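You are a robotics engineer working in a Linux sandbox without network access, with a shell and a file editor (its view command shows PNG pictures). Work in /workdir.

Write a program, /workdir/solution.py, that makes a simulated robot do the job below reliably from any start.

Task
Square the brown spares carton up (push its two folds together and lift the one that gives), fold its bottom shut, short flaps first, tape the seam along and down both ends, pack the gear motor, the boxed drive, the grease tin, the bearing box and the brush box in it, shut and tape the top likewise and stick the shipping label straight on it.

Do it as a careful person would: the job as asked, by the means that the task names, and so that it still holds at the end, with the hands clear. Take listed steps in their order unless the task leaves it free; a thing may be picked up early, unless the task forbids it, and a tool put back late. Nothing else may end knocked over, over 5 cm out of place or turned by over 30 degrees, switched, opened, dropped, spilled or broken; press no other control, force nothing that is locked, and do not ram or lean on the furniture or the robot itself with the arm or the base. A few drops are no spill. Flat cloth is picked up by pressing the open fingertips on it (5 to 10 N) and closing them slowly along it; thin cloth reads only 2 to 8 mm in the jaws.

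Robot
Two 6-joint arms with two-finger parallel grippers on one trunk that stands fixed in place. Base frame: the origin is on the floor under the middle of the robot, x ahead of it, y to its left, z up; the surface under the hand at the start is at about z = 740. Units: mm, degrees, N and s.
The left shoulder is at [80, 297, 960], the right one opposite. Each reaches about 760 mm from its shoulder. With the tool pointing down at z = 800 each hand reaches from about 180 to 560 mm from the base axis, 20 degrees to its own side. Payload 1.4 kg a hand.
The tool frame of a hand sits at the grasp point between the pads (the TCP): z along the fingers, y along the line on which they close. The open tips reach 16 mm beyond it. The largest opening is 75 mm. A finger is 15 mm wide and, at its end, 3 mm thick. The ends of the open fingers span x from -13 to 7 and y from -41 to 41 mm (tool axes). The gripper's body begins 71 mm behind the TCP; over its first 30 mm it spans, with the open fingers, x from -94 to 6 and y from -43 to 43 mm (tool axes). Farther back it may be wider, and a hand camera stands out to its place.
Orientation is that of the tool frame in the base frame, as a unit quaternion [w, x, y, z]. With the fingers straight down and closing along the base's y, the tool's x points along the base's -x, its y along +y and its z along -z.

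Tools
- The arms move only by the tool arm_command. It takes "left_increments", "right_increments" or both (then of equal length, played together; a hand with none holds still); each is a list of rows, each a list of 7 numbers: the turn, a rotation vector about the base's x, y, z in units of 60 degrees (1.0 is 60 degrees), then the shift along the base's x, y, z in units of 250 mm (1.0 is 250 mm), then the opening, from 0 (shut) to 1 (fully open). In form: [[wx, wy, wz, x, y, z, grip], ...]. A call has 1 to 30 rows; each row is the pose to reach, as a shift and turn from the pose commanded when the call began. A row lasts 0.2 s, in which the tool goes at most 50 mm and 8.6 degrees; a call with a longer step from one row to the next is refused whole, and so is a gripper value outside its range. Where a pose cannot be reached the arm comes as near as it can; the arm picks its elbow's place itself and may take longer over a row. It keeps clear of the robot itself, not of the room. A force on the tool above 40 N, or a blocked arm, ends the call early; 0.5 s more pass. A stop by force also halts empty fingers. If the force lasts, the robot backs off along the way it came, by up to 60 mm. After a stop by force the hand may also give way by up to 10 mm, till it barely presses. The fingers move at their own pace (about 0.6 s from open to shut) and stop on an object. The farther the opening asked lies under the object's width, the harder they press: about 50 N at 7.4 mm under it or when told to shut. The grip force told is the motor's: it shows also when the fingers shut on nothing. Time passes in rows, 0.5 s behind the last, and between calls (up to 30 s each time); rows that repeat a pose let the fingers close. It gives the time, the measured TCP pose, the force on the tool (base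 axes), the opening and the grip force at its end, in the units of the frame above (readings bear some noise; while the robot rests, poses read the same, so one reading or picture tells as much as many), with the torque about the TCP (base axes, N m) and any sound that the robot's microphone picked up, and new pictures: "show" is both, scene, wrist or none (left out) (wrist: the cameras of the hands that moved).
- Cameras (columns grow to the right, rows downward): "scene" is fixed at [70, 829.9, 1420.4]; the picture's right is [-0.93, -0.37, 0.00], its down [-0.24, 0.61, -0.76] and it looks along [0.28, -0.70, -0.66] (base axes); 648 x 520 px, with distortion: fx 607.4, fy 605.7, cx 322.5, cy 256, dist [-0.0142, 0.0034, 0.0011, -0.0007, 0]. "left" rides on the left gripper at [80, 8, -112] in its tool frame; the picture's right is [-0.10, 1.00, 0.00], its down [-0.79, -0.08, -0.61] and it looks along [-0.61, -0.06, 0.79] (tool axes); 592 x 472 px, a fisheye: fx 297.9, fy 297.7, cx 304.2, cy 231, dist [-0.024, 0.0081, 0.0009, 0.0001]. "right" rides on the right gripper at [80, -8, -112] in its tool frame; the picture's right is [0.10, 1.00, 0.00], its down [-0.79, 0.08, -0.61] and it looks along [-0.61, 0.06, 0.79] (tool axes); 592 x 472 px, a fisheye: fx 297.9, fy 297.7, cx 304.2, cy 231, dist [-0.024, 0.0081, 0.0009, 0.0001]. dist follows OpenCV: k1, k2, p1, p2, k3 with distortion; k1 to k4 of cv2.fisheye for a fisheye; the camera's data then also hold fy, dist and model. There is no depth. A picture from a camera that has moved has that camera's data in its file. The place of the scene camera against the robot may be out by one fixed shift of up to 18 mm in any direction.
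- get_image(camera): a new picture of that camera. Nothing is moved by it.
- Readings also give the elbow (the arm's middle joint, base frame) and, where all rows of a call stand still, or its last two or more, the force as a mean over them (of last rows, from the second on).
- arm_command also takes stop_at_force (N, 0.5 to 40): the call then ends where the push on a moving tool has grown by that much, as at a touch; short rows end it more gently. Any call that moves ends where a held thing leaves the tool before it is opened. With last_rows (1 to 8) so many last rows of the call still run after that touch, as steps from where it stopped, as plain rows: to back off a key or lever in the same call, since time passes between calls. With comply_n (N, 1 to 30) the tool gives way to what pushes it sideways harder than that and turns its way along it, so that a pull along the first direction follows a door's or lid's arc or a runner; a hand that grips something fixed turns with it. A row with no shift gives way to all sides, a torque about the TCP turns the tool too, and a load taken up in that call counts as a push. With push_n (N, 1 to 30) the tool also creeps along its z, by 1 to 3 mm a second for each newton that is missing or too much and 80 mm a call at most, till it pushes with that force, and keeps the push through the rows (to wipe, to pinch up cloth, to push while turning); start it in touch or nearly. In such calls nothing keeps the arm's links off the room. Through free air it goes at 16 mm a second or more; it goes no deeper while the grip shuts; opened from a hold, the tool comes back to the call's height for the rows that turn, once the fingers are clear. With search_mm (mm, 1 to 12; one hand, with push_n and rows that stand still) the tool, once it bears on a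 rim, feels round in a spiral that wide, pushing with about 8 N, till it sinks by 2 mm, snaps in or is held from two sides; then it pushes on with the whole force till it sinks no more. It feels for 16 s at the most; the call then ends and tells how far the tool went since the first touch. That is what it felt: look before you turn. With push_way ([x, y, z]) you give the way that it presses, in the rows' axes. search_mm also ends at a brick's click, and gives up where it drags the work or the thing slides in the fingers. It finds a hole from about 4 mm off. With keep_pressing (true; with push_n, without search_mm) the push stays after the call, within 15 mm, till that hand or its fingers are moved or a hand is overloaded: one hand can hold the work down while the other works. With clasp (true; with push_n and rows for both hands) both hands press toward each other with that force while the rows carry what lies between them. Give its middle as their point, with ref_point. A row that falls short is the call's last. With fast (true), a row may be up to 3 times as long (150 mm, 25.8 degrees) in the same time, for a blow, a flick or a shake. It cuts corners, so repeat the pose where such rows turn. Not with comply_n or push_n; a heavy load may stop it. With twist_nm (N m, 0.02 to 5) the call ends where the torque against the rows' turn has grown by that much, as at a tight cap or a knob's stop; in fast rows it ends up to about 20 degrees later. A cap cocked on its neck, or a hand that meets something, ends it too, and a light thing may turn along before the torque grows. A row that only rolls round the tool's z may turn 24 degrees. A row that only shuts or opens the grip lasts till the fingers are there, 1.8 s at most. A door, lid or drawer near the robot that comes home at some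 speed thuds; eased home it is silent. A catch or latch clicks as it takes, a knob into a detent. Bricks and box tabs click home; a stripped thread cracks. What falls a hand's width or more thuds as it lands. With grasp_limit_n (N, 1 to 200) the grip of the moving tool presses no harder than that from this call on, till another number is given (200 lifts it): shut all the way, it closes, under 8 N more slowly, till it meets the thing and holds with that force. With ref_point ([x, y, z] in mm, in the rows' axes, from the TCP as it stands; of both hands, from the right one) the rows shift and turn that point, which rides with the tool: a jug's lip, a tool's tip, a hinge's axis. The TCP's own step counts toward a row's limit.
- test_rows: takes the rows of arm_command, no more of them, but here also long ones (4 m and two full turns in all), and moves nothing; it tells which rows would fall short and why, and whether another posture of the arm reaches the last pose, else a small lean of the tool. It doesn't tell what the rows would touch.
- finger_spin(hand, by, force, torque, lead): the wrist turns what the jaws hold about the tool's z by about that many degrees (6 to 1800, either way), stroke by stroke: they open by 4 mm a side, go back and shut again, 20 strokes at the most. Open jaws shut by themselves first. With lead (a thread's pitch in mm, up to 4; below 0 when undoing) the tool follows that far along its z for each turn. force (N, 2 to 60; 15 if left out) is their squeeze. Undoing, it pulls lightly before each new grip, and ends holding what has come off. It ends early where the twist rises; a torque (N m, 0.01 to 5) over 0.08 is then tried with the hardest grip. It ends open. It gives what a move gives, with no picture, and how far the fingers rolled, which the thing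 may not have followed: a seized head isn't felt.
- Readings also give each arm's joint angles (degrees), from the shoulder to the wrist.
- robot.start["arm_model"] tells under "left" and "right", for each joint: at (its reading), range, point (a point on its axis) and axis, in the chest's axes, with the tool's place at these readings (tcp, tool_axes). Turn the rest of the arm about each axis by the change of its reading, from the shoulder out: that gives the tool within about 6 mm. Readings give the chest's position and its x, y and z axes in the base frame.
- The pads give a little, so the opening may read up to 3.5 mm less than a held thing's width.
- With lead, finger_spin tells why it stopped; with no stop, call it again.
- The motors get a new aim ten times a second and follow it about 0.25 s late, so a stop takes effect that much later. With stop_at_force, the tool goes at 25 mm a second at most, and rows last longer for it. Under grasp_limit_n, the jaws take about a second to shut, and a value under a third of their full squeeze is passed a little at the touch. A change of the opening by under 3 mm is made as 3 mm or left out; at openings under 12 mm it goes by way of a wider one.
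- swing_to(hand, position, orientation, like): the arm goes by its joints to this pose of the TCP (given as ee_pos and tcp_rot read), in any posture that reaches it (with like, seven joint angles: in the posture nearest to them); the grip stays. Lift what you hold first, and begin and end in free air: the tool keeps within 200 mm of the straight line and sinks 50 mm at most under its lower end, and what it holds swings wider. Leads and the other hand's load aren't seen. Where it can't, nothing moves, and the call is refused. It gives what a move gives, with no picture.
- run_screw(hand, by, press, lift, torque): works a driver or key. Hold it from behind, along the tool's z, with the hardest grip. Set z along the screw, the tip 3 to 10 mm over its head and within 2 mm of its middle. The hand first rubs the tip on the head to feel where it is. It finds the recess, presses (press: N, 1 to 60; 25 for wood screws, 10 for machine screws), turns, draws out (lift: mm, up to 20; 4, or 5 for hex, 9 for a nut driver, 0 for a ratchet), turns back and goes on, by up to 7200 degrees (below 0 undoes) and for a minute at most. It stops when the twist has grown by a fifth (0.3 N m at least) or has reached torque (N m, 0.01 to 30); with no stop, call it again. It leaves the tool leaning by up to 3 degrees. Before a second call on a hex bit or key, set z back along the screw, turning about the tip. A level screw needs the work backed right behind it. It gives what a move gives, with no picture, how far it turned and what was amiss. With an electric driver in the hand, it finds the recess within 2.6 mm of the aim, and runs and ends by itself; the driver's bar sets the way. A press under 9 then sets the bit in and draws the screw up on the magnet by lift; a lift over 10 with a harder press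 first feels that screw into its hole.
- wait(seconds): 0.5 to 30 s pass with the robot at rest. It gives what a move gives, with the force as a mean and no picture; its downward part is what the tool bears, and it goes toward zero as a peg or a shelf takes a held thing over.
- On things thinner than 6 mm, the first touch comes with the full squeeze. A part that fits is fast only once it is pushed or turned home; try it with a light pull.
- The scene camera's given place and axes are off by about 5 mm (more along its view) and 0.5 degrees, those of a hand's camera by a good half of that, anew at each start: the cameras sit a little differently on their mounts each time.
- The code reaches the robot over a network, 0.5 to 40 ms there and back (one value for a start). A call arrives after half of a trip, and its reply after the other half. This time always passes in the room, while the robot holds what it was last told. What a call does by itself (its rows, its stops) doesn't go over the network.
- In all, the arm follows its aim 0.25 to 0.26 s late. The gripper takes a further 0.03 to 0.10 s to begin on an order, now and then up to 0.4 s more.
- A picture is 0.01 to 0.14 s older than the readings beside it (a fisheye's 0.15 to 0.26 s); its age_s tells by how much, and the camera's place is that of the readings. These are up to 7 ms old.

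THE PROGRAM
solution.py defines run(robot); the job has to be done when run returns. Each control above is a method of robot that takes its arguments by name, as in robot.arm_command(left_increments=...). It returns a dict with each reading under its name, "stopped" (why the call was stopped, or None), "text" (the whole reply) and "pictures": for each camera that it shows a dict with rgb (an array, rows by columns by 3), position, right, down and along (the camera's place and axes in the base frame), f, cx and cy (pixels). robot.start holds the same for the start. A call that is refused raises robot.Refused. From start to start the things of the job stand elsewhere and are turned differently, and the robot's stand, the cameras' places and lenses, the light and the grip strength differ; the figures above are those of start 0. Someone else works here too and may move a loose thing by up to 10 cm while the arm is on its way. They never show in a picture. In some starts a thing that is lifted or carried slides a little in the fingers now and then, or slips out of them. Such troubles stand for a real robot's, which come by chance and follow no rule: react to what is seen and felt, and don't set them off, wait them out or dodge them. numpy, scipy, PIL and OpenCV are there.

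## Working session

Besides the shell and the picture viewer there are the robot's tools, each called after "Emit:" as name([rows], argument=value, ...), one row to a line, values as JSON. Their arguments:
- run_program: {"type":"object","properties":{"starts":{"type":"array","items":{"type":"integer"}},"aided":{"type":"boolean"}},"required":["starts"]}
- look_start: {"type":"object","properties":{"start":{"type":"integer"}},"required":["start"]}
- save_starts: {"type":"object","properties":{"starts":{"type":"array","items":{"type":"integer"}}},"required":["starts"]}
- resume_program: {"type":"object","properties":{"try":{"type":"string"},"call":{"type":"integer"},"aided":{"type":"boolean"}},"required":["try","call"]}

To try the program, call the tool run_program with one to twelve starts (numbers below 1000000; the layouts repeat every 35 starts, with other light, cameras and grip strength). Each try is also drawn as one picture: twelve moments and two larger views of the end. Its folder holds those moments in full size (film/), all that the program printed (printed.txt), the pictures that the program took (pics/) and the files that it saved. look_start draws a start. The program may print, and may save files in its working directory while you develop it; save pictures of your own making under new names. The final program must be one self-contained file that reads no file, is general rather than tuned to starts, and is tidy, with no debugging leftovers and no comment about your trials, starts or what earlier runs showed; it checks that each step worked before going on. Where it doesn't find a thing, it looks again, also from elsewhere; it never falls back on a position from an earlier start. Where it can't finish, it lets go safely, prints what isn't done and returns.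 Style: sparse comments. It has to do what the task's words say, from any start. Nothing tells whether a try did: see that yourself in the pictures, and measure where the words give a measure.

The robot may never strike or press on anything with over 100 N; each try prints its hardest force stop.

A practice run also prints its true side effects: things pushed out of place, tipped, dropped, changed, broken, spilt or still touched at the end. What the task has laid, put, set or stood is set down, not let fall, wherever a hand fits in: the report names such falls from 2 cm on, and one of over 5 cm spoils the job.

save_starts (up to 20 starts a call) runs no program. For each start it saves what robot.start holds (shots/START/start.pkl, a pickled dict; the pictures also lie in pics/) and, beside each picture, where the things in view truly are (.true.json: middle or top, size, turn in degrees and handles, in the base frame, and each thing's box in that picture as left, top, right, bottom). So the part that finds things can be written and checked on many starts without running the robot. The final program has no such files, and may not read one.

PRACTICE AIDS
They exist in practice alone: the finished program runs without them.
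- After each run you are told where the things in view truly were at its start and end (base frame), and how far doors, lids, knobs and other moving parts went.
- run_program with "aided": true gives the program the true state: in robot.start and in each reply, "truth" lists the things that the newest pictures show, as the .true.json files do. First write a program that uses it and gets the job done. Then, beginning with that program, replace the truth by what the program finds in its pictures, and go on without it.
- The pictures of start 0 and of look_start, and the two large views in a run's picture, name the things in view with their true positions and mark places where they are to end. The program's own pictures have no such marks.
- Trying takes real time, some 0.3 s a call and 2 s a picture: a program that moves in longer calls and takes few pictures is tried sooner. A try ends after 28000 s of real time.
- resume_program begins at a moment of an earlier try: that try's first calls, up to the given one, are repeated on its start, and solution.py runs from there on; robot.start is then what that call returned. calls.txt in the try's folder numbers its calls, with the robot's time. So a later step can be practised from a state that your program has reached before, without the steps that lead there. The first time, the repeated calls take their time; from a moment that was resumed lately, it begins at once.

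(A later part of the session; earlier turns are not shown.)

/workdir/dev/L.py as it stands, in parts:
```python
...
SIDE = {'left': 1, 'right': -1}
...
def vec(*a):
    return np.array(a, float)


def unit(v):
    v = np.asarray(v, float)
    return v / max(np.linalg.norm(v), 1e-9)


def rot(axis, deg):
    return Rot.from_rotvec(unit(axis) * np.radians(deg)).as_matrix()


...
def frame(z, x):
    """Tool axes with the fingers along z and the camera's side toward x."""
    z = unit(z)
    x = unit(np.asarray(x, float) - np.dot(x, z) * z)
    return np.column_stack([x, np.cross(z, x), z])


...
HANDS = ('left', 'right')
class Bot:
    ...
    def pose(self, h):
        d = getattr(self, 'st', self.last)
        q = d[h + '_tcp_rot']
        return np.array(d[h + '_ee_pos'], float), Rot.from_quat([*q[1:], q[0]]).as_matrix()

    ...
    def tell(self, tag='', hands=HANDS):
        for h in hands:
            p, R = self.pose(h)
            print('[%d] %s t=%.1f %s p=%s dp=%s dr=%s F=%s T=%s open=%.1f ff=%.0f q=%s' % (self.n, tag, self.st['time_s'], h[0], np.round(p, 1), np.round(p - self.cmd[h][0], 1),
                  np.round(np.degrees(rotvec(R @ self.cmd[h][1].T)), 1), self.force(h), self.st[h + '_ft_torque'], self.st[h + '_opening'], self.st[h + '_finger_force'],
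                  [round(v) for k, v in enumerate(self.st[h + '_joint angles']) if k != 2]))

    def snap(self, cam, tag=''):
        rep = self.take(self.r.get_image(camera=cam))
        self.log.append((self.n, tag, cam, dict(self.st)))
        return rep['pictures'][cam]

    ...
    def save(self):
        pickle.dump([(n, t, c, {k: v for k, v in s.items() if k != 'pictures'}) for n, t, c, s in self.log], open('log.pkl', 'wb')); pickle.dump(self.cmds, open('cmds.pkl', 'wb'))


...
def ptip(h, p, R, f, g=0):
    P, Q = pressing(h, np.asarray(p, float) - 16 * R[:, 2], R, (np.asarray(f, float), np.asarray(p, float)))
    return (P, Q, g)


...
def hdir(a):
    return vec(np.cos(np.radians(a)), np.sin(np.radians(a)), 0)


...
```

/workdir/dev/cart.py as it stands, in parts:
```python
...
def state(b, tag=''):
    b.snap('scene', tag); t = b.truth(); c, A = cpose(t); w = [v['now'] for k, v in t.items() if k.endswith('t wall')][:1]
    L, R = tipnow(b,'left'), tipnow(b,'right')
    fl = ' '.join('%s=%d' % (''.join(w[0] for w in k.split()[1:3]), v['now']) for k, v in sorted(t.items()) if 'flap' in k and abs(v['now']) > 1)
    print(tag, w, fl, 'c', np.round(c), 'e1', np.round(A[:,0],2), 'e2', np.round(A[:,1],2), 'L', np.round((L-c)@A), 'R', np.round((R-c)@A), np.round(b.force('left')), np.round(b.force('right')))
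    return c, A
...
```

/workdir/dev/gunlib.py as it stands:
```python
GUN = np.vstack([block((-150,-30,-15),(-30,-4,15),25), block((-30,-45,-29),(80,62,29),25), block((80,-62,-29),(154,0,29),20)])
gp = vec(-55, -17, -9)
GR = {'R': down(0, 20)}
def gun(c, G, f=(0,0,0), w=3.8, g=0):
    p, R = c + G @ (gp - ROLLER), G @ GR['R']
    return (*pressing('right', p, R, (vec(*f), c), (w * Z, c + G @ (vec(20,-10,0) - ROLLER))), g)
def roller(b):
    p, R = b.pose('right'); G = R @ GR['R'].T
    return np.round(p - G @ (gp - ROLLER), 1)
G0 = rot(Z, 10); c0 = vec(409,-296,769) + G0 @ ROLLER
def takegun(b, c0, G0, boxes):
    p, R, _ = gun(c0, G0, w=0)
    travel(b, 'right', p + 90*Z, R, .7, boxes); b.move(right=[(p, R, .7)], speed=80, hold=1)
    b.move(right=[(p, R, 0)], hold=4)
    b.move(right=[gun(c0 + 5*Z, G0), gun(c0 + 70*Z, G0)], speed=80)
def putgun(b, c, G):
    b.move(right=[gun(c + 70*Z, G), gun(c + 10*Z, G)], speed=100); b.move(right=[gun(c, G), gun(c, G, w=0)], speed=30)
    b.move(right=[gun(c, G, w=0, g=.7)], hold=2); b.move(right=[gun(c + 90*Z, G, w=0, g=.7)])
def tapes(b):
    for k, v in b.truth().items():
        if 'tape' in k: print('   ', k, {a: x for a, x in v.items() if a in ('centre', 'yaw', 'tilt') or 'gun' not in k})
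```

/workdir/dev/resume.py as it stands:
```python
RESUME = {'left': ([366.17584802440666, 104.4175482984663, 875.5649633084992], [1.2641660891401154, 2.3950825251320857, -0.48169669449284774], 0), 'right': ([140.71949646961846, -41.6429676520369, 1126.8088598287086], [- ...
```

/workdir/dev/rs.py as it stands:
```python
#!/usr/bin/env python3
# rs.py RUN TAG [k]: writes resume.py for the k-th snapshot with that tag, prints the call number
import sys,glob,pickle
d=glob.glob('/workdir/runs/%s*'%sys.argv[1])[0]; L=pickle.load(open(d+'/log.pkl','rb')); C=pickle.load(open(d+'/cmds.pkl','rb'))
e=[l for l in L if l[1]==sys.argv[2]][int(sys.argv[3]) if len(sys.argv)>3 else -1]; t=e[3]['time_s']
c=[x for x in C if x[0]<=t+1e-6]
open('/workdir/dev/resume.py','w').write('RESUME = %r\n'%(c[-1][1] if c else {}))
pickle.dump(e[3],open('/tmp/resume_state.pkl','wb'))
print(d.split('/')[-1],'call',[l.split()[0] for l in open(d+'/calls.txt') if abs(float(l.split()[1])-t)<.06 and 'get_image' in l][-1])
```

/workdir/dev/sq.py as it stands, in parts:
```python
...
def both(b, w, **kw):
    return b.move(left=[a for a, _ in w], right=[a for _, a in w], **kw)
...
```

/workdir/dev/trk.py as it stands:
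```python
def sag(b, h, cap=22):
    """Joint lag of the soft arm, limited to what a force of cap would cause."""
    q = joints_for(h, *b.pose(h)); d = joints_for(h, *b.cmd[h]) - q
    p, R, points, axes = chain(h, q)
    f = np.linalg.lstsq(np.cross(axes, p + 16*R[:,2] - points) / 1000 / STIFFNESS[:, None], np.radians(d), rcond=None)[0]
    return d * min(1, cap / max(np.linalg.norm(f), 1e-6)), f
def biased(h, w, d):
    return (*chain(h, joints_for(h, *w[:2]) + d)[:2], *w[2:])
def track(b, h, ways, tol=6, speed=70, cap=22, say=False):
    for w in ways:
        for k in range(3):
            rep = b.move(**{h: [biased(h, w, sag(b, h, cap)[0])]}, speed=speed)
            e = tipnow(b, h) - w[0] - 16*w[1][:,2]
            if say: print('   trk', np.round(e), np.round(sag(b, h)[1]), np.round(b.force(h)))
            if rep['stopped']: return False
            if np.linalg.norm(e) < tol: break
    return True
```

Emit:
resume_program(try="046_start5", call=208, aided=true)

```text
start 5: the program ran to its end; ended at 470 s after 32 calls; force stops 0; side effects: so carton back bottom is still touched; picture: runs/047_start5/film.png
truly, at the start (base frame, mm): brown spares carton middle [385.0, 80.0, 742.0], turned -90.0 degrees; gear motor middle [311.0, -405.0, 760.0], turned -94.0 degrees; brown spares carton inside top [340.0, 80.0, 823.0], turned -90.0 degrees; boxed drive middle [587.0, 87.0, 756.0], turned -173.0 degrees; grease tin middle [374.0, -472.0, 760.0], turned 178.0 degrees; bearing box middle [252.0, 440.0, 754.0], turned -60.0 degrees; brush box middle [502.0, 400.0, 751.0], turned -91.0 degrees; shipping label middle [505.0, 295.0, 815.0], turned -90.0 degrees; label feeder middle [531.0, 295.0, 777.0], turned -90.0 degrees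; brown spares carton left wall middle [385.0, 115.0, 748.0], turned to 2.0 degrees (shut 90.0, open 0.0); red tape gun middle [409.0, -296.0, 769.0], turned 10.0 degrees; brown spares carton left bottom flap middle [298.0, 115.0, 748.0], turned to 0.0 degrees (shut 90.0, open 0.0); brown spares carton left top flap middle [472.0, 115.0, 748.0], turned to 0.0 degrees (shut 90.0, open 0.0); brown spares carton front bottom flap middle [294.0, 80.0, 742.0], turned to 0.0 degrees (shut 90.0, open 0.0); brown spares carton front top flap middle [476.0, 80.0, 742.0], turned to 0.0 degrees (shut 90.0, open 0.0); brown spares carton right bottom flap middle [298.0, -115.0, 745.0], turned to -0.0 degrees (shut 90.0, open 0.0)
truly, at the end (base frame, mm): brown spares carton middle [418.0, 55.0, 903.0], turned -167.0 degrees; gear motor middle [311.0, -405.0, 760.0], turned -94.0 degrees; brown spares carton inside top [439.0, -32.0, 929.0], turned -167.0 degrees; boxed drive middle [587.0, 87.0, 756.0], turned -173.0 degrees; grease tin middle [374.0, -472.0, 760.0], turned 178.0 degrees; brush box middle [502.0, 400.0, 751.0], turned -91.0 degrees; shipping label middle [505.0, 295.0, 815.0], turned -90.0 degrees; brown spares carton back bottom flap middle [448.0, -73.0, 926.0], turned to 90.2 degrees (shut 90.0, open 0.0); brown spares carton back wall middle [455.0, -101.0, 867.0], turned to 90.2 degrees (shut 90.0, open 0.0); brown spares carton front top flap middle [413.0, 75.0, 815.0], turned to -0.8 degrees (shut 90.0, open 0.0); brown spares carton left bottom flap middle [513.0, -15.0, 931.0], turned to 90.0 degrees (shut 90.0, open 0.0); brown spares carton front bottom flap middle [430.0, 5.0, 944.0], turned to 90.3 degrees (shut 90.0, open 0.0); brown spares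 carton right bottom flap middle [365.0, -51.0, 931.0], turned to 90.0 degrees (shut 90.0, open 0.0); brown spares carton back top flap middle [450.0, -79.0, 779.0], turned to 3.5 degrees (shut 90.0, open 0.0); brown spares carton right wall middle [323.0, -50.0, 885.0], turned to 89.8 degrees (shut 90.0, open 0.0); label feeder middle [531.0, 295.0, 777.0], turned -90.0 degrees
truly, parts that move: brown spares carton left wall turns from 90 (shut) to 0 (open) degrees: 2 at the start, 2 to 89.8 on the way, 89.8 at the end; brown spares carton left bottom flap turns from 90 (shut) to 0 (open) degrees: 0 at the start, 0 to 90 on the way, 90 at the end; brown spares carton left top flap turns from 90 (shut) to 0 (open) degrees: 0 at the start, 0 to 0 on the way, 0 at the end; brown spares carton front bottom flap turns from 90 (shut) to 0 (open) degrees: 0 at the start, 0 to 90.3 on the way, 90.3 at the end; brown spares carton front top flap turns from 90 (shut) to 0 (open) degrees: 0 at the start, -0.8 to 1.2 on the way, -0.8 at the end; brown spares carton right bottom flap turns from 90 (shut) to 0 (open) degrees: -0 at the start, -0 to 90 on the way, 90 at the end; brown spares carton right wall turns from 90 (shut) to 0 (open) degrees: 89.8 at the start, 89.8 to 89.8 on the way, 89.8 at the end; brown spares carton back bottom flap turns from 90 (shut) to 0 (open) degrees: 90.3 at the start, 90.2 to 90.3 on the way, 90.2 at the end
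 [89.8] bb=90 fb=90 lb=90 rb=90 c [414.   8. 871.] e1 [-0.97 -0.22 -0.  ] e2 [ 0. -0. -1.] L [-15. -53. -58.] R [ 277. -222.  -28.] [ 0.  1. 12.] [ 1.  0. -4.]
!! REACH right 10 34 [  97. -207. 1480.] [-117.58341097  -43.05787012  114.40176496 -103.39340391  105.35013466
  128.52693729]
parked [89.8] bb=90 fb=90 ft=1 lb=90 rb=90 c [411.  11. 871.] e1 [-0.97 -0.23  0.  ] e2 [-0. -0. -1.] L [ -18. -105. -113.] R [178.  38. 191.] [ 0. -0. -1.] [ 0. -0. -1.]
    red tape gun {'centre': [333.0, -251.0, 769.0], 'yaw': -48.0, 'tilt': 0}
42.013130016434914
!! route left 4 58 -5 0.4
!! route left 4 -5 37 0.9
clasp [89.8] bb=90 fb=90 ft=1 lb=90 rb=90 c [411.   8. 871.] e1 [-0.97 -0.24  0.  ] e2 [-0.  0. -1.] L [ 56.  15. -81.] R [64. 21. 79.] [-1.  8.  2.] [ 2. -7.  0.]
lift [89.8] bb=90 fb=90 ft=1 lb=90 rb=90 c [411.   8. 871.] e1 [-0.97 -0.23  0.  ] e2 [-0.  0. -1.] L [ 58. -80. -72.] R [ 71. -66.  66.] [-0. -0. -1.] [-1. -0. -1.]
dead [89.8] bb=90 fb=90 ft=1 lb=90 rb=90 c [411.   8. 871.] e1 [-0.97 -0.23  0.  ] e2 [-0.  0. -1.] L [-32. -82. -66.] R [-27. -76.  59.] [-2. -0. -0.] [-2. -0.  0.]
lying [89.8] bb=90 fb=90 ft=1 lb=90 rb=90 c [411.   8. 871.] e1 [-0.97 -0.23  0.  ] e2 [-0.  0. -1.] L [-60. -60. -65.] R [-58. -56.  56.] [-1. -0. -0.] [-3. -0.  0.]
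back [89.8] bb=90 fb=90 ft=1 lb=90 rb=90 c [411.   8. 871.] e1 [-0.97 -0.23  0.  ] e2 [-0.  0. -1.] L [ 95. -81. -70.] R [111. -68.  66.] [1. 0. 0.] [ 3. -0.  0.]
dead2 [89.8] bb=90 fb=90 ft=1 lb=90 rb=90 c [411.   8. 871.] e1 [-0.97 -0.23  0.  ] e2 [-0.  0. -1.] L [-14. -64. -68.] R [ -7. -57.  62.] [-2.  0. -0.] [-1.  1. -0.]
down [89.8] bb=90 fb=90 lb=90 rb=90 c [424.   9. 871.] e1 [-0.97 -0.24 -0.  ] e2 [ 0.  0. -1.] L [-40. -50. -50.] R [-31. -45.  48.] [-7.  3. 19.] [-5. -5. 18.]
free [89.8] bb=90 fb=90 lb=90 rb=90 c [436. -23. 885.] e1 [-0.97 -0.23  0.  ] e2 [-0.05  0.21 -0.98] L [ -44.   79. -148.] R [-36. -43.  72.] [-1. -1.  1.] [-5. -2. 13.]
```

```bash
cd /workdir/dev; ./rs.py 047 clasp; python3 mont.py last 3 0.8 2:5; cat > e23.py <<'E'
def run(robot):
    b = Bot(robot)
    c, A = state(b); u = -unit(A[:,0]*[1,1,0]); v = np.cross(Z, u); P0 = vec(c[0], c[1], 740) - 60*u
    Rs = {h: b.pose(h)[1] for h in HANDS}
    def at(s, z, f, dn=0, out=0):
        return tuple(ptip(h, P0 + s*u + z*Z + SIDE[h]*(83.5 + out)*v, Rs[h], -SIDE[h]*f*v - dn*Z) for h in HANDS)
    for z in (117, 127, 137):
        both(b, [at(0, z, 9)], speed=30); state(b, 'F9 %d' % z)
    both(b, [at(0, 137, 18)], speed=30); state(b, 'F18')
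    both(b, [at(0, 150, 18)], speed=30); state(b, 'F18 150')
    both(b, [at(0, 100, 18)], speed=30); state(b, 'F18 100')
    both(b, [at(0, 107, 0, 0, 30)], speed=50)
    Rs = {h: frame(np.sin(1.3)*-SIDE[h]*v - np.cos(1.3)*Z, -Z) for h in HANDS}
    both(b, [at(0, 130, 0, 0, 30), at(0, 125, 0, 0, 3)], speed=50); both(b, [at(0, 125, 9)], speed=30); state(b, 'B')
    both(b, [at(0, 155, 9)], speed=30); state(b, 'B 155')
    b.save()
E
./mk.sh sq.py cart.py trk.py gunlib.py flip.py resume.py e23.py; python3 dry.py r | grep "!!"
```

```text
047_start5 call 226
/workdir/runs/047_start5 3
!! REACH right 12 16 [ 384. -131.  874.] [   3.92540922   39.96159135   97.13004394   75.16330451   18.44000216
```

View /tmp/m.png

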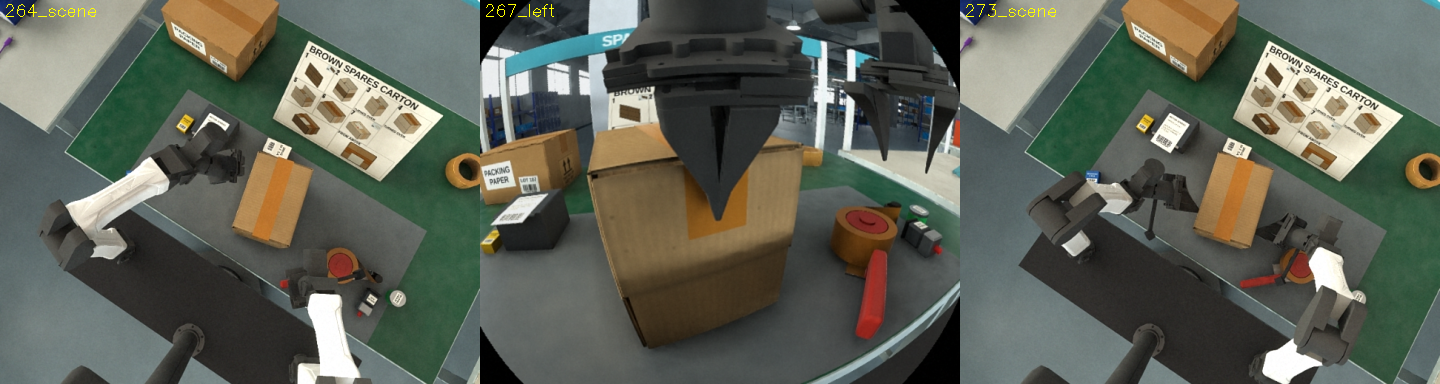

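```bash
cd /workdir/dev; sed -i "s/Rs = {h: frame(np.sin(1.3)\*-SIDE\[h\]\*v - np.cos(1.3)\*Z, -Z) for h in HANDS}/Rs = {h: frame(np.cos(a)*-SIDE[h]*v + np.sin(a)*u, -u) for h, a in zip(HANDS, (.15, .45))}/" e23.py; ./mk.sh sq.py cart.py trk.py gunlib.py flip.py resume.py e23.py; python3 dry.py r | grep -A1 "!!"
```

```text
!! REACH left 4 8 [319. 119. 870.] [   2.6324782    55.10902355  155.81757641 -120.92659996   25.24231243
   90.        ]
!! REACH right 7 8 [ 370. -106.  865.] [   4.01989269   53.54767936  137.01182701 -100.55950637   15.78752616
   90.        ]
!! REACH left 0 4 [326.  90. 865.] [   9.19375664   55.79535024  153.1598494  -119.17925098   31.6749683
   90.00932944]
!! REACH right 3 4 [354. -91. 864.] [   6.83883377   53.64116753  137.39693282 -100.67035657   14.27078698
   90.        ]
--
!! REACH left 0 6 [327.  83. 872.] [  10.68528873   53.91938715  153.1232245  -117.89711586   32.78058523
   90.        ]
!! REACH right 0 6 [354. -91. 869.] [  6.83883377  52.33562167 137.87454249 -99.84814106  14.27078698
  90.        ]
```

Emit:
resume_program(try="047_start5", call=226, aided=true)

```text
start 5: the program ran to its end; ended at 464 s after 19 calls; force stops 0; side effects: none; picture: runs/048_start5/film.png
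truly, at the start (base frame, mm): brown spares carton middle [385.0, 80.0, 742.0], turned -90.0 degrees; gear motor middle [311.0, -405.0, 760.0], turned -94.0 degrees; brown spares carton inside top [340.0, 80.0, 823.0], turned -90.0 degrees; boxed drive middle [587.0, 87.0, 756.0], turned -173.0 degrees; grease tin middle [374.0, -472.0, 760.0], turned 178.0 degrees; bearing box middle [252.0, 440.0, 754.0], turned -60.0 degrees; brush box middle [502.0, 400.0, 751.0], turned -91.0 degrees; shipping label middle [505.0, 295.0, 815.0], turned -90.0 degrees; label feeder middle [531.0, 295.0, 777.0], turned -90.0 degrees; brown spares carton left wall middle [385.0, 115.0, 748.0], turned to 2.0 degrees (shut 90.0, open 0.0); red tape gun middle [409.0, -296.0, 769.0], turned 10.0 degrees; brown spares carton left bottom flap middle [298.0, 115.0, 748.0], turned to 0.0 degrees (shut 90.0, open 0.0); brown spares carton left top flap middle [472.0, 115.0, 748.0], turned to 0.0 degrees (shut 90.0, open 0.0); brown spares carton front bottom flap middle [294.0, 80.0, 742.0], turned to 0.0 degrees (shut 90.0, open 0.0); brown spares carton front top flap middle [476.0, 80.0, 742.0], turned to 0.0 degrees (shut 90.0, open 0.0); brown spares carton right bottom flap middle [298.0, -115.0, 745.0], turned to -0.0 degrees (shut 90.0, open 0.0)
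truly, at the end (base frame, mm): brown spares carton middle [394.0, 86.0, 871.0], turned -167.0 degrees; brown spares carton inside top [412.0, 7.0, 916.0], turned -167.0 degrees; boxed drive middle [587.0, 87.0, 756.0], turned -173.0 degrees; bearing box middle [252.0, 440.0, 754.0], turned -60.0 degrees; brush box middle [502.0, 400.0, 751.0], turned -91.0 degrees; shipping label middle [505.0, 295.0, 815.0], turned -90.0 degrees; brown spares carton back wall middle [431.0, -73.0, 871.0], turned to 90.2 degrees (shut 90.0, open 0.0); brown spares carton front bottom flap middle [403.0, 47.0, 922.0], turned to 90.2 degrees (shut 90.0, open 0.0); brown spares carton back bottom flap middle [422.0, -34.0, 922.0], turned to 90.2 degrees (shut 90.0, open 0.0); brown spares carton front top flap middle [394.0, 86.0, 780.0], turned to 0.2 degrees (shut 90.0, open 0.0); brown spares carton back top flap middle [431.0, -73.0, 780.0], turned to 0.7 degrees (shut 90.0, open 0.0); brown spares carton right bottom flap middle [338.0, -11.0, 918.0], turned to 90.0 degrees (shut 90.0, open 0.0); brown spares carton right wall middle [299.0, -20.0, 871.0], turned to 89.8 degrees (shut 90.0, open 0.0); brown spares carton right top flap middle [299.0, -20.0, 784.0], turned to 0.0 degrees (shut 90.0, open 0.0); red tape gun middle [342.0, -257.0, 769.0], turned -48.0 degrees; brown spares carton left bottom flap middle [487.0, 24.0, 918.0], turned to 90.0 degrees (shut 90.0, open 0.0)
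truly, parts that move: brown spares carton left wall turns from 90 (shut) to 0 (open) degrees: 2 at the start, 2 to 89.8 on the way, 89.8 at the end; brown spares carton left bottom flap turns from 90 (shut) to 0 (open) degrees: 0 at the start, 0 to 90 on the way, 90 at the end; brown spares carton left top flap turns from 90 (shut) to 0 (open) degrees: 0 at the start, 0 to 0 on the way, 0 at the end; brown spares carton front bottom flap turns from 90 (shut) to 0 (open) degrees: 0 at the start, 0 to 90.3 on the way, 90.2 at the end; brown spares carton front top flap turns from 90 (shut) to 0 (open) degrees: 0 at the start, 0 to 1.2 on the way, 0.2 at the end; brown spares carton right bottom flap turns from 90 (shut) to 0 (open) degrees: -0 at the start, -0 to 90 on the way, 90 at the end; brown spares carton back bottom flap turns from 90 (shut) to 0 (open) degrees: 90.3 at the start, 90.2 to 90.3 on the way, 90.2 at the end; brown spares carton right wall turns from 90 (shut) to 0 (open) degrees: 89.8 at the start, 89.8 to 89.8 on the way, 89.8 at the end
71.] e1 [-0.97 -0.24  0.  ] e2 [-0.  0. -1.] L [ 58.   6. -81.] R [64. 12. 79.] [-0.  8. -0.] [-1. -6.  1.]
F9 127 [89.8] bb=90 fb=90 ft=1 lb=90 rb=90 c [411.   8. 871.] e1 [-0.97 -0.24  0.  ] e2 [-0.  0. -1.] L [ 61.  -3. -82.] R [65.  5. 79.] [ 0.  7. -2.] [ 3. -8. -1.]
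F9 137 [89.8] bb=90 fb=90 ft=1 lb=90 rb=90 c [411.   8. 871.] e1 [-0.97 -0.24  0.  ] e2 [-0.  0. -1.] L [ 62. -13. -82.] R [65. -6. 79.] [-2.  7. -1.] [ 2. -7. -2.]
F18 [89.8] bb=90 fb=90 ft=1 lb=90 rb=90 c [411.   8. 871.] e1 [-0.97 -0.24  0.  ] e2 [-0.  0. -1.] L [ 62. -14. -80.] R [63. -9. 77.] [-3. 16. -1.] [  4. -15.  -1.]
F18 150 [89.8] bb=90 fb=90 ft=1 lb=90 rb=90 c [408.   8. 874.] e1 [-0.97 -0.23  0.  ] e2 [-0.01  0.03 -1.  ] L [ 60. -22. -81.] R [ 61. -20.  78.] [-3. 14. -2.] [  2. -13.  -1.]
F18 100 [89.8] bb=90 fb=90 lb=90 rb=90 c [414.   5. 873.] e1 [-0.98 -0.22 -0.  ] e2 [-0.    0.02 -1.  ] L [ 61.  19. -81.] R [63. 26. 77.] [-4. 15.  1.] [  2. -14.   1.]
!! REACH left 4 8 [320. 119. 870.] [   2.56643341   54.99060488  155.58840669 -120.57901157   25.0316053
   90.        ]
!! REACH right 7 8 [ 371. -106.  865.] [   4.02515079   53.54383642  137.074147   -100.61798342   15.93744661
   90.        ]
   >> 15 left hand out of reach, approached as fa  row 5 (row 5: joint 4 at its end (1 is at the shoulder); short by 3.0 mm and 8.0 degrees)
STOPPED None ['left']
!! REACH left 6 7 [327.  83. 867.] [  10.60694065   55.4448438   152.30582686 -118.60809207   32.54886607
   90.        ]
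!! REACH right 6 7 [354. -91. 864.] [   6.84399611   53.63597259  137.45319693 -100.72720982   14.42137993
   90.        ]
   >> 16 left hand out of reach, approached as fa  row 1 (row 1: joint 4 at its end (1 is at the shoulder); short by 3.0 mm and 1.0 degrees)
STOPPED None ['left']
B [89.8] bb=90 fb=90 lb=90 rb=90 c [413.   6. 871.] e1 [-0.97 -0.23  0.  ] e2 [-0.  0. -1.] L [  61.    0. -114.] R [ 60.  -0. 112.] [1. 0. 0.] [-0.  1.  0.]
!! REACH left 7 8 [327.  83. 897.] [  10.60694065   45.41104905  155.55802386 -111.76567139   32.54886607
   90.        ]
!! REACH right 0 8 [354. -91. 868.] [   6.84399611   52.65670971  137.81384528 -100.11281551   14.42137993
   90.        ]
   >> 18 left hand out of reach, approached as fa  row 2 (row 2: joint 4 at its end (1 is at the shoulder); short by 5.0 mm and 2.0 degrees)
STOPPED None ['left']
B 155 [89.8] bb=90 fb=90 lb=90 rb=90 c [413.   6. 871.] e1 [-0.97 -0.23  0.  ] e2 [-0.  0. -1.] L [  60.   -2. -111.] R [ 61.  -7. 112.] [-0.  1. -0.] [ 1. -1.  2.]
```

```bash
cd /workdir/dev; cat > e23.py <<'E'
def run(robot):
    b = Bot(robot)
    c, A = state(b); u = -unit(A[:,0]*[1,1,0]); v = np.cross(Z, u); P0 = vec(c[0], c[1], 740) - 30*u
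    Rs = {h: b.pose(h)[1] for h in HANDS}
    def at(s, z, f, dn=0, out=0, g=0):
        return tuple(ptip(h, P0 + s*u + z*Z + SIDE[h]*(82 + out)*v, Rs[h], -SIDE[h]*f*v - dn*Z, g) for h in HANDS)
    both(b, [at(-30, 107, 0, 0, 3), at(-30, 137, 0, 0, 30)], speed=50)
    Rs = {h: frame(np.sin(1.05)*-SIDE[h]*v - np.cos(1.05)*Z, -Z) for h in HANDS}
    for g in (0, .6):
        both(b, [at(0, 140, 0, 0, 30, g), at(0, 140, 0, 0, 3, g)], speed=50); both(b, [at(0, 140, 9, g=g)], speed=30); state(b, 'C%.1f' % g)
        both(b, [at(0, 165, 9, g=g)], speed=30); state(b, 'up')
        both(b, [at(0, 120, 9, g=g)], speed=30); state(b, 'dn')
        both(b, [at(0, 140, 9, g=g), at(0, 140, 0, 0, 30, g)], speed=50)
    b.save()
E
./mk.sh sq.py cart.py trk.py gunlib.py flip.py resume.py e23.py; python3 dry.py r | grep -A1 "!!"
```

```text
(no output)
```

Emit:
resume_program(try="047_start5", call=226, aided=true)

```text
start 5: the program ran to its end; ended at 475 s after 18 calls; force stops 0; side effects: none; picture: runs/049_start5/film.png
truly, at the start (base frame, mm): brown spares carton middle [385.0, 80.0, 742.0], turned -90.0 degrees; gear motor middle [311.0, -405.0, 760.0], turned -94.0 degrees; brown spares carton inside top [340.0, 80.0, 823.0], turned -90.0 degrees; boxed drive middle [587.0, 87.0, 756.0], turned -173.0 degrees; grease tin middle [374.0, -472.0, 760.0], turned 178.0 degrees; bearing box middle [252.0, 440.0, 754.0], turned -60.0 degrees; brush box middle [502.0, 400.0, 751.0], turned -91.0 degrees; shipping label middle [505.0, 295.0, 815.0], turned -90.0 degrees; label feeder middle [531.0, 295.0, 777.0], turned -90.0 degrees; brown spares carton left wall middle [385.0, 115.0, 748.0], turned to 2.0 degrees (shut 90.0, open 0.0);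 red tape gun middle [409.0, -296.0, 769.0], turned 10.0 degrees; brown spares carton left bottom flap middle [298.0, 115.0, 748.0], turned to 0.0 degrees (shut 90.0, open 0.0); brown spares carton left top flap middle [472.0, 115.0, 748.0], turned to 0.0 degrees (shut 90.0, open 0.0); brown spares carton front bottom flap middle [294.0, 80.0, 742.0], turned to 0.0 degrees (shut 90.0, open 0.0); brown spares carton front top flap middle [476.0, 80.0, 742.0], turned to 0.0 degrees (shut 90.0, open 0.0); brown spares carton right bottom flap middle [298.0, -115.0, 745.0], turned to -0.0 degrees (shut 90.0, open 0.0)
truly, at the end (base frame, mm): brown spares carton middle [392.0, 87.0, 871.0], turned -167.0 degrees; gear motor middle [311.0, -405.0, 760.0], turned -94.0 degrees; brown spares carton inside top [411.0, 7.0, 916.0], turned -167.0 degrees; boxed drive middle [587.0, 87.0, 756.0], turned -173.0 degrees; grease tin middle [374.0, -472.0, 760.0], turned 178.0 degrees; bearing box middle [252.0, 440.0, 754.0], turned -60.0 degrees; brush box middle [502.0, 400.0, 751.0], turned -91.0 degrees; shipping label middle [505.0, 295.0, 815.0], turned -90.0 degrees; brown spares carton back wall middle [430.0, -72.0, 871.0], turned to 90.2 degrees (shut 90.0, open 0.0); brown spares carton back bottom flap middle [421.0, -33.0, 922.0], turned to 90.2 degrees (shut 90.0, open 0.0); brown spares carton front bottom flap middle [402.0, 47.0, 922.0], turned to 90.2 degrees (shut 90.0, open 0.0); brown spares carton back top flap middle [430.0, -73.0, 780.0], turned to -0.1 degrees (shut 90.0, open 0.0); brown spares carton front top flap middle [393.0, 86.0, 780.0], turned to 1.1 degrees (shut 90.0, open 0.0); brown spares carton right bottom flap middle [337.0, -11.0,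 918.0], turned to 89.9 degrees (shut 90.0, open 0.0); brown spares carton right wall middle [298.0, -20.0, 871.0], turned to 89.8 degrees (shut 90.0, open 0.0); brown spares carton left bottom flap middle [485.0, 25.0, 918.0], turned to 89.9 degrees (shut 90.0, open 0.0)
truly, parts that move: brown spares carton left wall turns from 90 (shut) to 0 (open) degrees: 2 at the start, 2 to 2 on the way, 2 at the end; brown spares carton left bottom flap turns from 90 (shut) to 0 (open) degrees: 0 at the start, 0 to 90 on the way, 89.9 at the end; brown spares carton left top flap turns from 90 (shut) to 0 (open) degrees: 0 at the start, 0 to 0 on the way, 0 at the end; brown spares carton front bottom flap turns from 90 (shut) to 0 (open) degrees: 0 at the start, 0 to 90.3 on the way, 90.2 at the end; brown spares carton front top flap turns from 90 (shut) to 0 (open) degrees: 0 at the start, 0 to 1.2 on the way, 1.1 at the end; brown spares carton right bottom flap turns from 90 (shut) to 0 (open) degrees: -0 at the start, -0 to 90 on the way, 89.9 at the end; brown spares carton back wall turns from 90 (shut) to 0 (open) degrees: 90.2 at the start, 90.2 to 90.2 on the way, 90.2 at the end; brown spares carton back top flap turns from 90 (shut) to 0 (open) degrees: -0.1 at the start, -0.1 to -0.1 on the way, -0.1 at the end
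 [89.8] bb=90 fb=90 ft=1 rb=90 c [411.   8. 871.] e1 [-0.97 -0.24  0.  ] e2 [-0.  0. -1.] L [ 57.  17. -82.] R [63. 20. 79.] [-1.  8.  1.] [ 1. -6. -0.]
C0.0 [89.8] bb=90 fb=90 ft=1 lb=90 rb=90 c [411.   7. 871.] e1 [-0.97 -0.24  0.  ] e2 [-0.  0. -1.] L [ 29. -16. -83.] R [ 29. -11.  79.] [-3.  9. -1.] [ 2. -8. -1.]
up [89.8] bb=90 fb=90 ft=1 lb=90 rb=90 c [411.   7. 871.] e1 [-0.97 -0.24 -0.  ] e2 [-0.  0. -1.] L [ 29. -37. -83.] R [ 30. -33.  79.] [-2.  9. -1.] [ 2. -8. -1.]
dn [89.8] bb=90 fb=90 ft=1 lb=90 rb=90 c [411.   7. 871.] e1 [-0.97 -0.24 -0.  ] e2 [ 0.  0. -1.] L [ 28.   3. -83.] R [29.  5. 79.] [-2.  9.  1.] [ 2. -8. -0.]
C0.6 [89.8] bb=90 fb=90 ft=1 lb=90 rb=90 c [412.   6. 871.] e1 [-0.97 -0.23 -0.  ] e2 [ 0.  0. -1.] L [ 33. -15. -83.] R [ 28. -11.  79.] [-2. 10.  1.] [ 2. -8. -1.]
up [89.8] bb=90 fb=90 ft=1 lb=89 rb=89 c [412.   7. 871.] e1 [-0.97 -0.23 -0.  ] e2 [ 0. -0. -1.] L [ 32. -37. -83.] R [ 30. -33.  79.] [-2. 10. -0.] [  2. -10.   0.]
dn [89.8] bb=90 fb=90 ft=1 lb=89 rb=89 c [412.   6. 871.] e1 [-0.97 -0.23 -0.  ] e2 [ 0.  0. -1.] L [ 31.   4. -83.] R [27.  4. 79.] [-3. 10.  0.] [  2. -10.   1.]
```

```bash
cd /workdir/dev; cat > e23.py <<'E'
def run(robot):
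    b = Bot(robot)
    c, A = state(b); u = -unit(A[:,0]*[1,1,0]); v = np.cross(Z, u); P0 = vec(c[0], c[1], 740)
    Rs = {h: b.pose(h)[1] for h in HANDS}
    def at(s, z, f, dn=0, out=0, g=0):
        return tuple(ptip(h, P0 + s*u + z*Z + SIDE[h]*(82 + out)*v, Rs[h], -SIDE[h]*f*v - dn*Z, g) for h in HANDS)
    both(b, [at(-60, 107, 0, 0, 3), at(0, 137, 0, 0, 30)], speed=50)
    Rs = {h: frame(np.sin(1.05)*-SIDE[h]*v - np.cos(1.05)*Z, -Z) for h in HANDS}
    both(b, [at(0, 125, 0, 0, 30), at(0, 125, 0, 0, 3)], speed=50); both(b, [at(0, 125, 12)], speed=30); state(b, 'C')
    both(b, [at(0, 155, 12), at(-30, 155, 12)], speed=200); state(b, 'quick')
    both(b, [at(-30, 140, 12), at(-30, 140, 0, 0, 30)], speed=50)
    c, A = state(b); u = -unit(A[:,0]*[1,1,0]); v = np.cross(Z, u); P0 = vec(c[0], c[1], 740)
    Rs['left'] = frame(-v - .05*Z, -Z)
    both(b, [at(30, 140, 0, 0, 30), at(30, 140, 0, 0, 3)], speed=50); both(b, [at(30, 140, 12)], speed=30); state(b, 'perp')
    both(b, [at(30, 165, 12)], speed=30); state(b, 'up'); b.snap('left')
    b.save()
E
./mk.sh sq.py cart.py trk.py gunlib.py flip.py resume.py e23.py; python3 dry.py r | grep -A1 "!!"
```

```text
(no output)
```

Emit:
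resume_program(try="047_start5", call=226, aided=true)

```text
start 5: the program ran to its end; ended at 470 s after 15 calls; force stops 0; side effects: so carton is still touched; so carton back is still touched; picture: runs/050_start5/film.png
truly, at the start (base frame, mm): brown spares carton middle [385.0, 80.0, 742.0], turned -90.0 degrees; gear motor middle [311.0, -405.0, 760.0], turned -94.0 degrees; brown spares carton inside top [340.0, 80.0, 823.0], turned -90.0 degrees; boxed drive middle [587.0, 87.0, 756.0], turned -173.0 degrees; grease tin middle [374.0, -472.0, 760.0], turned 178.0 degrees; bearing box middle [252.0, 440.0, 754.0], turned -60.0 degrees; brush box middle [502.0, 400.0, 751.0], turned -91.0 degrees; shipping label middle [505.0, 295.0, 815.0], turned -90.0 degrees; label feeder middle [531.0, 295.0, 777.0], turned -90.0 degrees; brown spares carton left wall middle [385.0, 115.0, 748.0], turned to 2.0 degrees (shut 90.0, open 0.0); red tape gun middle [409.0, -296.0, 769.0], turned 10.0 degrees; brown spares carton left bottom flap middle [298.0, 115.0, 748.0], turned to 0.0 degrees (shut 90.0, open 0.0); brown spares carton left top flap middle [472.0, 115.0, 748.0], turned to 0.0 degrees (shut 90.0, open 0.0); brown spares carton front bottom flap middle [294.0, 80.0, 742.0], turned to 0.0 degrees (shut 90.0, open 0.0); brown spares carton front top flap middle [476.0, 80.0, 742.0], turned to 0.0 degrees (shut 90.0, open 0.0); brown spares carton right bottom flap middle [298.0, -115.0, 745.0], turned to -0.0 degrees (shut 90.0, open 0.0)
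truly, at the end (base frame, mm): brown spares carton middle [401.0, 89.0, 891.0], turned -169.0 degrees; gear motor middle [311.0, -405.0, 760.0], turned -94.0 degrees; brown spares carton inside top [417.0, 8.0, 932.0], turned -169.0 degrees; boxed drive middle [587.0, 87.0, 756.0], turned -173.0 degrees; grease tin middle [374.0, -472.0, 760.0], turned 178.0 degrees; bearing box middle [252.0, 440.0, 754.0], turned -60.0 degrees; brush box middle [502.0, 400.0, 751.0], turned -91.0 degrees; shipping label middle [505.0, 295.0, 815.0], turned -90.0 degrees; brown spares carton back wall middle [433.0, -71.0, 884.0], turned to 90.2 degrees (shut 90.0, open 0.0); brown spares carton back bottom flap middle [425.0, -33.0, 936.0], turned to 90.2 degrees (shut 90.0, open 0.0); brown spares carton front bottom flap middle [409.0, 48.0, 940.0], turned to 90.2 degrees (shut 90.0, open 0.0); brown spares carton front top flap middle [400.0, 92.0, 799.0], turned to 1.1 degrees (shut 90.0, open 0.0); brown spares carton left bottom flap middle [492.0, 22.0, 934.0], turned to 90.0 degrees (shut 90.0, open 0.0); brown spares carton back top flap middle [432.0, -68.0, 793.0], turned to -0.0 degrees (shut 90.0, open 0.0); brown spares carton left wall middle [531.0, 32.0, 887.0], turned to 89.8 degrees (shut 90.0, open 0.0); brown spares carton right bottom flap middle [343.0, -8.0, 935.0], turned to 90.0 degrees (shut 90.0, open 0.0)
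truly, parts that move: brown spares carton left wall turns from 90 (shut) to 0 (open) degrees: 2 at the start, 2 to 89.8 on the way, 89.8 at the end; brown spares carton left bottom flap turns from 90 (shut) to 0 (open) degrees: 0 at the start, 0 to 90 on the way, 90 at the end; brown spares carton left top flap turns from 90 (shut) to 0 (open) degrees: 0 at the start, 0 to 0 on the way, 0 at the end; brown spares carton front bottom flap turns from 90 (shut) to 0 (open) degrees: 0 at the start, 0 to 90.3 on the way, 90.2 at the end; brown spares carton front top flap turns from 90 (shut) to 0 (open) degrees: 0 at the start, 0 to 1.2 on the way, 1.1 at the end; brown spares carton right bottom flap turns from 90 (shut) to 0 (open) degrees: -0 at the start, -0 to 90 on the way, 90 at the end; brown spares carton back wall turns from 90 (shut) to 0 (open) degrees: 90.2 at the start, 90.2 to 90.2 on the way, 90.2 at the end; brown spares carton back top flap turns from 90 (shut) to 0 (open) degrees: -0.1 at the start, -0.1 to -0 on the way, -0 at the end
 [89.8] bb=90 fb=90 ft=1 rb=90 c [411.   8. 871.] e1 [-0.97 -0.24  0.  ] e2 [-0.  0. -1.] L [ 57.  17. -82.] R [63. 20. 79.] [-1.  8.  1.] [ 1. -6. -0.]
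C [89.8] bb=90 fb=90 ft=1 lb=90 rb=90 c [411.   7. 871.] e1 [-0.97 -0.24  0.  ] e2 [-0.  0. -1.] L [ -1.  -2. -82.] R [ 1.  3. 78.] [-4. 11. -1.] [ -1. -10.  -1.]
quick [89.8] bb=90 fb=90 ft=1 lb=90 rb=90 c [415.   7. 872.] e1 [-0.98 -0.19 -0.  ] e2 [-0.    0.01 -1.  ] L [ 29. -33. -82.] R [ 32. -25.  79.] [ 0. 12.  0.] [  5. -11.  -0.]
 [89.8] bb=90 fb=90 ft=1 lb=90 rb=90 c [416.   6. 871.] e1 [-0.98 -0.18 -0.  ] e2 [ 0.  0. -1.] L [  41.  -14. -113.] R [ 28. -11. 108.] [2. 0. 0.] [ 2. -0. -1.]
perp [89.8] bb=90 fb=90 ft=1 lb=90 rb=90 c [417.   9. 871.] e1 [-0.98 -0.18  0.  ] e2 [-0. -0. -1.] L [-27. -16. -79.] R [-28. -13.  77.] [-0. 12. -1.] [  4. -11.   1.]
up [89.8] bb=90 fb=90 ft=1 lb=90 rb=90 c [417.   9. 888.] e1 [-0.98 -0.2   0.  ] e2 [-0.01  0.04 -1.  ] L [-27. -16. -79.] R [-26. -20.  78.] [-3. 12. -0.] [  2. -10.  -2.]
```

```bash
cd /workdir/dev; cat > e23.py <<'E'
def run(robot):
    b = Bot(robot)
    c, A = state(b); u = -unit(A[:,0]*[1,1,0]); v = np.cross(Z, u); P0 = vec(c[0], c[1], 740)
    Rs = {h: b.pose(h)[1] for h in HANDS}
    def at(s, z, f, dn=0, out=0, g=0, k=0):
        return tuple(ptip(h, P0 + (s + k*SIDE[h])*u + z*Z + SIDE[h]*(82 + out)*v, Rs[h], -SIDE[h]*f*v - dn*Z, g) for h in HANDS)
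    both(b, [at(-60, 107, 0, 0, 3), at(0, 140, 0, 0, 30, k=80), at(0, 140, 0, 0, 3, k=80)], speed=50)
    u = hdir(0); v = Y
    both(b, [at(0, 140, 0, 0, 0, k=80), at(0, 140, 0, 0, 30, k=80)], speed=30)
    for x, t in ((-u, 10), (-u, 20), (-u, 35), (-Z, 20), (-Z, 10)):
        c, A = state(b); u = -unit(A[:,0]*[1,1,0]); v = np.cross(Z, u); P0 = vec(c[0], c[1], 740); a = np.radians(t)
        Rs = {h: frame(np.cos(a)*-SIDE[h]*v - np.sin(a)*Z, x) for h in HANDS}
        both(b, [at(0, 140, 0, 0, 25), at(0, 140, 0, 0, 3)], speed=60); both(b, [at(0, 140, 7)], speed=30); state(b, '%s %d' % (x, t))
        both(b, [at(0, 160, 7)], speed=40); state(b, '     up')
        both(b, [at(0, 140, 7), at(0, 140, 0, 0, 25)], speed=50)
    b.save()
E
./mk.sh sq.py cart.py trk.py gunlib.py flip.py resume.py e23.py; python3 dry.py r | grep -A1 "!!" | head; sed -i "s/    print(tag, w, fl,/    if tag: print(tag, w, fl,/" cart.py;  ./mk.sh sq.py cart.py trk.py gunlib.py flip.py resume.py e23.py
```

```text
!! REACH right 9 12 [ 441. -111.  883.] [  5.02045536  72.92676742  47.5033363  101.13318127  13.41960006
 -39.86991398]
!! REACH right 0 4 [434. -85. 884.] [  8.32571588  67.61535867  56.53669544  87.55173612  11.27879624
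 -29.55121074]
--
!! REACH right 2 3 [428. -71. 908.] [ 10.16816134  65.00217983  56.90467918  88.96400205   9.69394626
 -28.09406659]
--
!! REACH right 7 8 [ 441. -111.  883.] [  5.02045536  72.92676742  47.5033363  101.13318127  13.41960006
 -39.86991398]
```

Emit:
resume_program(try="047_start5", call=226, aided=true)

```text
start 5: the program ran to its end; ended at 491 s after 38 calls; force stops 0; side effects: none; picture: runs/051_start5/film.png
truly, at the start (base frame, mm): brown spares carton middle [385.0, 80.0, 742.0], turned -90.0 degrees; gear motor middle [311.0, -405.0, 760.0], turned -94.0 degrees; brown spares carton inside top [340.0, 80.0, 823.0], turned -90.0 degrees; boxed drive middle [587.0, 87.0, 756.0], turned -173.0 degrees; grease tin middle [374.0, -472.0, 760.0], turned 178.0 degrees; bearing box middle [252.0, 440.0, 754.0], turned -60.0 degrees; brush box middle [502.0, 400.0, 751.0], turned -91.0 degrees; shipping label middle [505.0, 295.0, 815.0], turned -90.0 degrees; label feeder middle [531.0, 295.0, 777.0], turned -90.0 degrees; brown spares carton left wall middle [385.0, 115.0, 748.0], turned to 2.0 degrees (shut 90.0, open 0.0); red tape gun middle [409.0, -296.0, 769.0], turned 10.0 degrees; brown spares carton left bottom flap middle [298.0, 115.0, 748.0], turned to 0.0 degrees (shut 90.0, open 0.0); brown spares carton left top flap middle [472.0, 115.0, 748.0], turned to 0.0 degrees (shut 90.0, open 0.0); brown spares carton front bottom flap middle [294.0, 80.0, 742.0], turned to 0.0 degrees (shut 90.0, open 0.0); brown spares carton front top flap middle [476.0, 80.0, 742.0], turned to 0.0 degrees (shut 90.0, open 0.0); brown spares carton right bottom flap middle [298.0, -115.0, 745.0], turned to -0.0 degrees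 (shut 90.0, open 0.0)
truly, at the end (base frame, mm): brown spares carton middle [408.0, 83.0, 871.0], turned -178.0 degrees; gear motor middle [311.0, -405.0, 760.0], turned -94.0 degrees; brown spares carton inside top [411.0, 1.0, 916.0], turned -178.0 degrees; boxed drive middle [587.0, 87.0, 756.0], turned -173.0 degrees; grease tin middle [374.0, -472.0, 760.0], turned 178.0 degrees; brush box middle [502.0, 400.0, 751.0], turned -91.0 degrees; shipping label middle [505.0, 295.0, 815.0], turned -90.0 degrees; brown spares carton back wall middle [414.0, -81.0, 871.0], turned to 90.2 degrees (shut 90.0, open 0.0); brown spares carton front bottom flap middle [409.0, 42.0, 922.0], turned to 90.2 degrees (shut 90.0, open 0.0); brown spares carton back bottom flap middle [412.0, -40.0, 922.0], turned to 90.2 degrees (shut 90.0, open 0.0); brown spares carton back top flap middle [414.0, -81.0, 780.0], turned to 0.0 degrees (shut 90.0, open 0.0); brown spares carton front top flap middle [408.0, 82.0, 780.0], turned to 1.0 degrees (shut 90.0, open 0.0); brown spares carton left bottom flap middle [487.0, 4.0, 918.0], turned to 89.9 degrees (shut 90.0, open 0.0); brown spares carton right bottom flap middle [335.0, -2.0, 918.0], turned to 89.9 degrees (shut 90.0, open 0.0); brown spares carton right wall middle [294.0, -4.0, 871.0], turned to 89.8 degrees (shut 90.0, open 0.0); brown spares carton left wall middle [528.0, 5.0, 871.0], turned to 89.8 degrees (shut 90.0, open 0.0)
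truly, parts that move: brown spares carton left wall turns from 90 (shut) to 0 (open) degrees: 2 at the start, 2 to 89.8 on the way, 89.8 at the end; brown spares carton left bottom flap turns from 90 (shut) to 0 (open) degrees: 0 at the start, 0 to 90 on the way, 89.9 at the end; brown spares carton left top flap turns from 90 (shut) to 0 (open) degrees: 0 at the start, 0 to 0 on the way, 0 at the end; brown spares carton front bottom flap turns from 90 (shut) to 0 (open) degrees: 0 at the start, 0 to 90.3 on the way, 90.2 at the end; brown spares carton front top flap turns from 90 (shut) to 0 (open) degrees: 0 at the start, 0 to 1.2 on the way, 1 at the end; brown spares carton right bottom flap turns from 90 (shut) to 0 (open) degrees: -0 at the start, -0 to 90 on the way, 89.9 at the end; brown spares carton back wall turns from 90 (shut) to 0 (open) degrees: 90.2 at the start, 90.2 to 90.2 on the way, 90.2 at the end; brown spares carton back top flap turns from 90 (shut) to 0 (open) degrees: -0.1 at the start, -0.1 to -0 on the way, 0 at the end
[-1. -0. -0.] 10 [89.8] bb=90 fb=90 ft=1 lb=90 rb=90 c [412.   5. 872.] e1 [-1.   -0.04 -0.  ] e2 [ 0.   -0.01 -1.  ] L [  2. -13. -80.] R [ 4. -9. 78.] [ 1.  4. -1.] [-2. -1.  0.]
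     up [89.8] bb=90 fb=90 ft=1 lb=90 rb=90 c [412.   5. 887.] e1 [-1.   -0.04  0.  ] e2 [-0. -0. -1.] L [  2. -14. -81.] R [ 4. -9. 77.] [ 0.  4. -1.] [ 2. -4. -2.]
[-1. -0. -0.] 20 [89.8] bb=90 fb=90 ft=1 lb=90 rb=90 c [413.   4. 871.] e1 [-1.   -0.04 -0.  ] e2 [ 0. -0. -1.] L [  3. -14. -81.] R [  3. -12.  78.] [-0.  6. -1.] [-1. -4. -1.]
     up [89.8] bb=90 fb=90 ft=1 lb=90 rb=90 c [413.   4. 871.] e1 [-1.   -0.04 -0.  ] e2 [ 0. -0. -1.] L [  4. -31. -81.] R [  3. -28.  78.] [ 0.  6. -0.] [ 1. -6. -0.]
[-1. -0. -0.] 35 [89.8] bb=90 fb=90 ft=1 lb=90 rb=90 c [413.   3. 871.] e1 [-1.   -0.04 -0.  ] e2 [ 0. -0. -1.] L [  2. -15. -81.] R [  2. -12.  78.] [-2.  6. -1.] [-1. -6. -0.]
     up [89.8] bb=90 fb=90 lb=90 rb=89 c [413.   4. 871.] e1 [-1.   -0.03  0.  ] e2 [-0.  0. -1.] L [  2. -33. -81.] R [  1. -29.  78.] [-1.  6. -2.] [-1. -6. -1.]
[-0. -0. -1.] 20 [89.8] bb=90 fb=90 lb=89 rb=89 c [413.   2. 871.] e1 [-1.   -0.03 -0.  ] e2 [ 0. -0. -1.] L [ -0. -16. -82.] R [  1. -12.  79.] [-0.  6. -1.] [ 1. -6. -0.]
     up [89.8] bb=90 fb=90 lb=89 rb=89 c [413.   2. 871.] e1 [-1.   -0.03 -0.  ] e2 [ 0.  0. -1.] L [  1. -33. -82.] R [  2. -29.  79.] [-2.  4. -1.] [ 1. -5. -1.]
[-0. -0. -1.] 10 [89.8] bb=90 fb=90 lb=89 rb=89 c [414.   1. 871.] e1 [-1.   -0.03 -0.  ] e2 [ 0. -0. -1.] L [  2. -17. -81.] R [  4. -12.  78.] [-1.  7.  1.] [ 1. -7. -0.]
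     up [89.8] bb=90 fb=90 lb=89 rb=89 c [412.   1. 886.] e1 [-1.   -0.03  0.02] e2 [-0.02  0.   -1.  ] L [  2. -18. -81.] R [  4. -12.  78.] [-0.  5. -1.] [-1. -5. -2.]
```

```bash
cd /workdir/dev; ./rs.py 051 "     up"; cat > e24.py <<'E'
def run(robot):
    b = Bot(robot)
    c, A = state(b); u, v = X, Y; P0 = vec(c[0], c[1], 740) - 50*u
    R0 = {h: b.pose(h)[1] for h in HANDS}
    def at(s, z, th, f=8, dn=-.5, out=0, t=6):
        a = np.radians(t)
        return tuple(ptip(h, P0 + s*u + z*Z + SIDE[h]*(81 + out)*v, frame(np.cos(a)*-SIDE[h]*v - np.sin(a)*Z, rot(v, th + 40) @ X), -SIDE[h]*f*v - dn*Z) for h in HANDS)
    both(b, [at(50, 140, 50, 7, 0, 0, 10), at(50, 140, 50, 0, 0, 25, 10), at(0, 120, 0, 0, 0, 25), at(0, 112, 0, 0, 0, 3)], speed=60)
    both(b, [at(0, 112, 0, 8, 0)], speed=30); state(b, 'clasp'); b.tell()
    both(b, [at(0, 150, 0)], speed=50); state(b, '150')
    both(b, [at(0, 215, 0)], speed=50); state(b, '215')
    for th in (50, 100, 150):
        both(b, [at(0, 215, th)], speed=50, turn=25); state(b, 'roll %d' % th)
    both(b, [at(40, 180, 150, dn=1), at(80, 140, 150, dn=1), at(90, 85, 145, dn=0)], speed=50); state(b, 'down'); b.tell()
    b.save()
E
./mk.sh sq.py cart.py trk.py gunlib.py flip.py resume.py e24.py; python3 dry.py r | grep -A1 "!!" | head
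```

```text
051_start5 call 263
```

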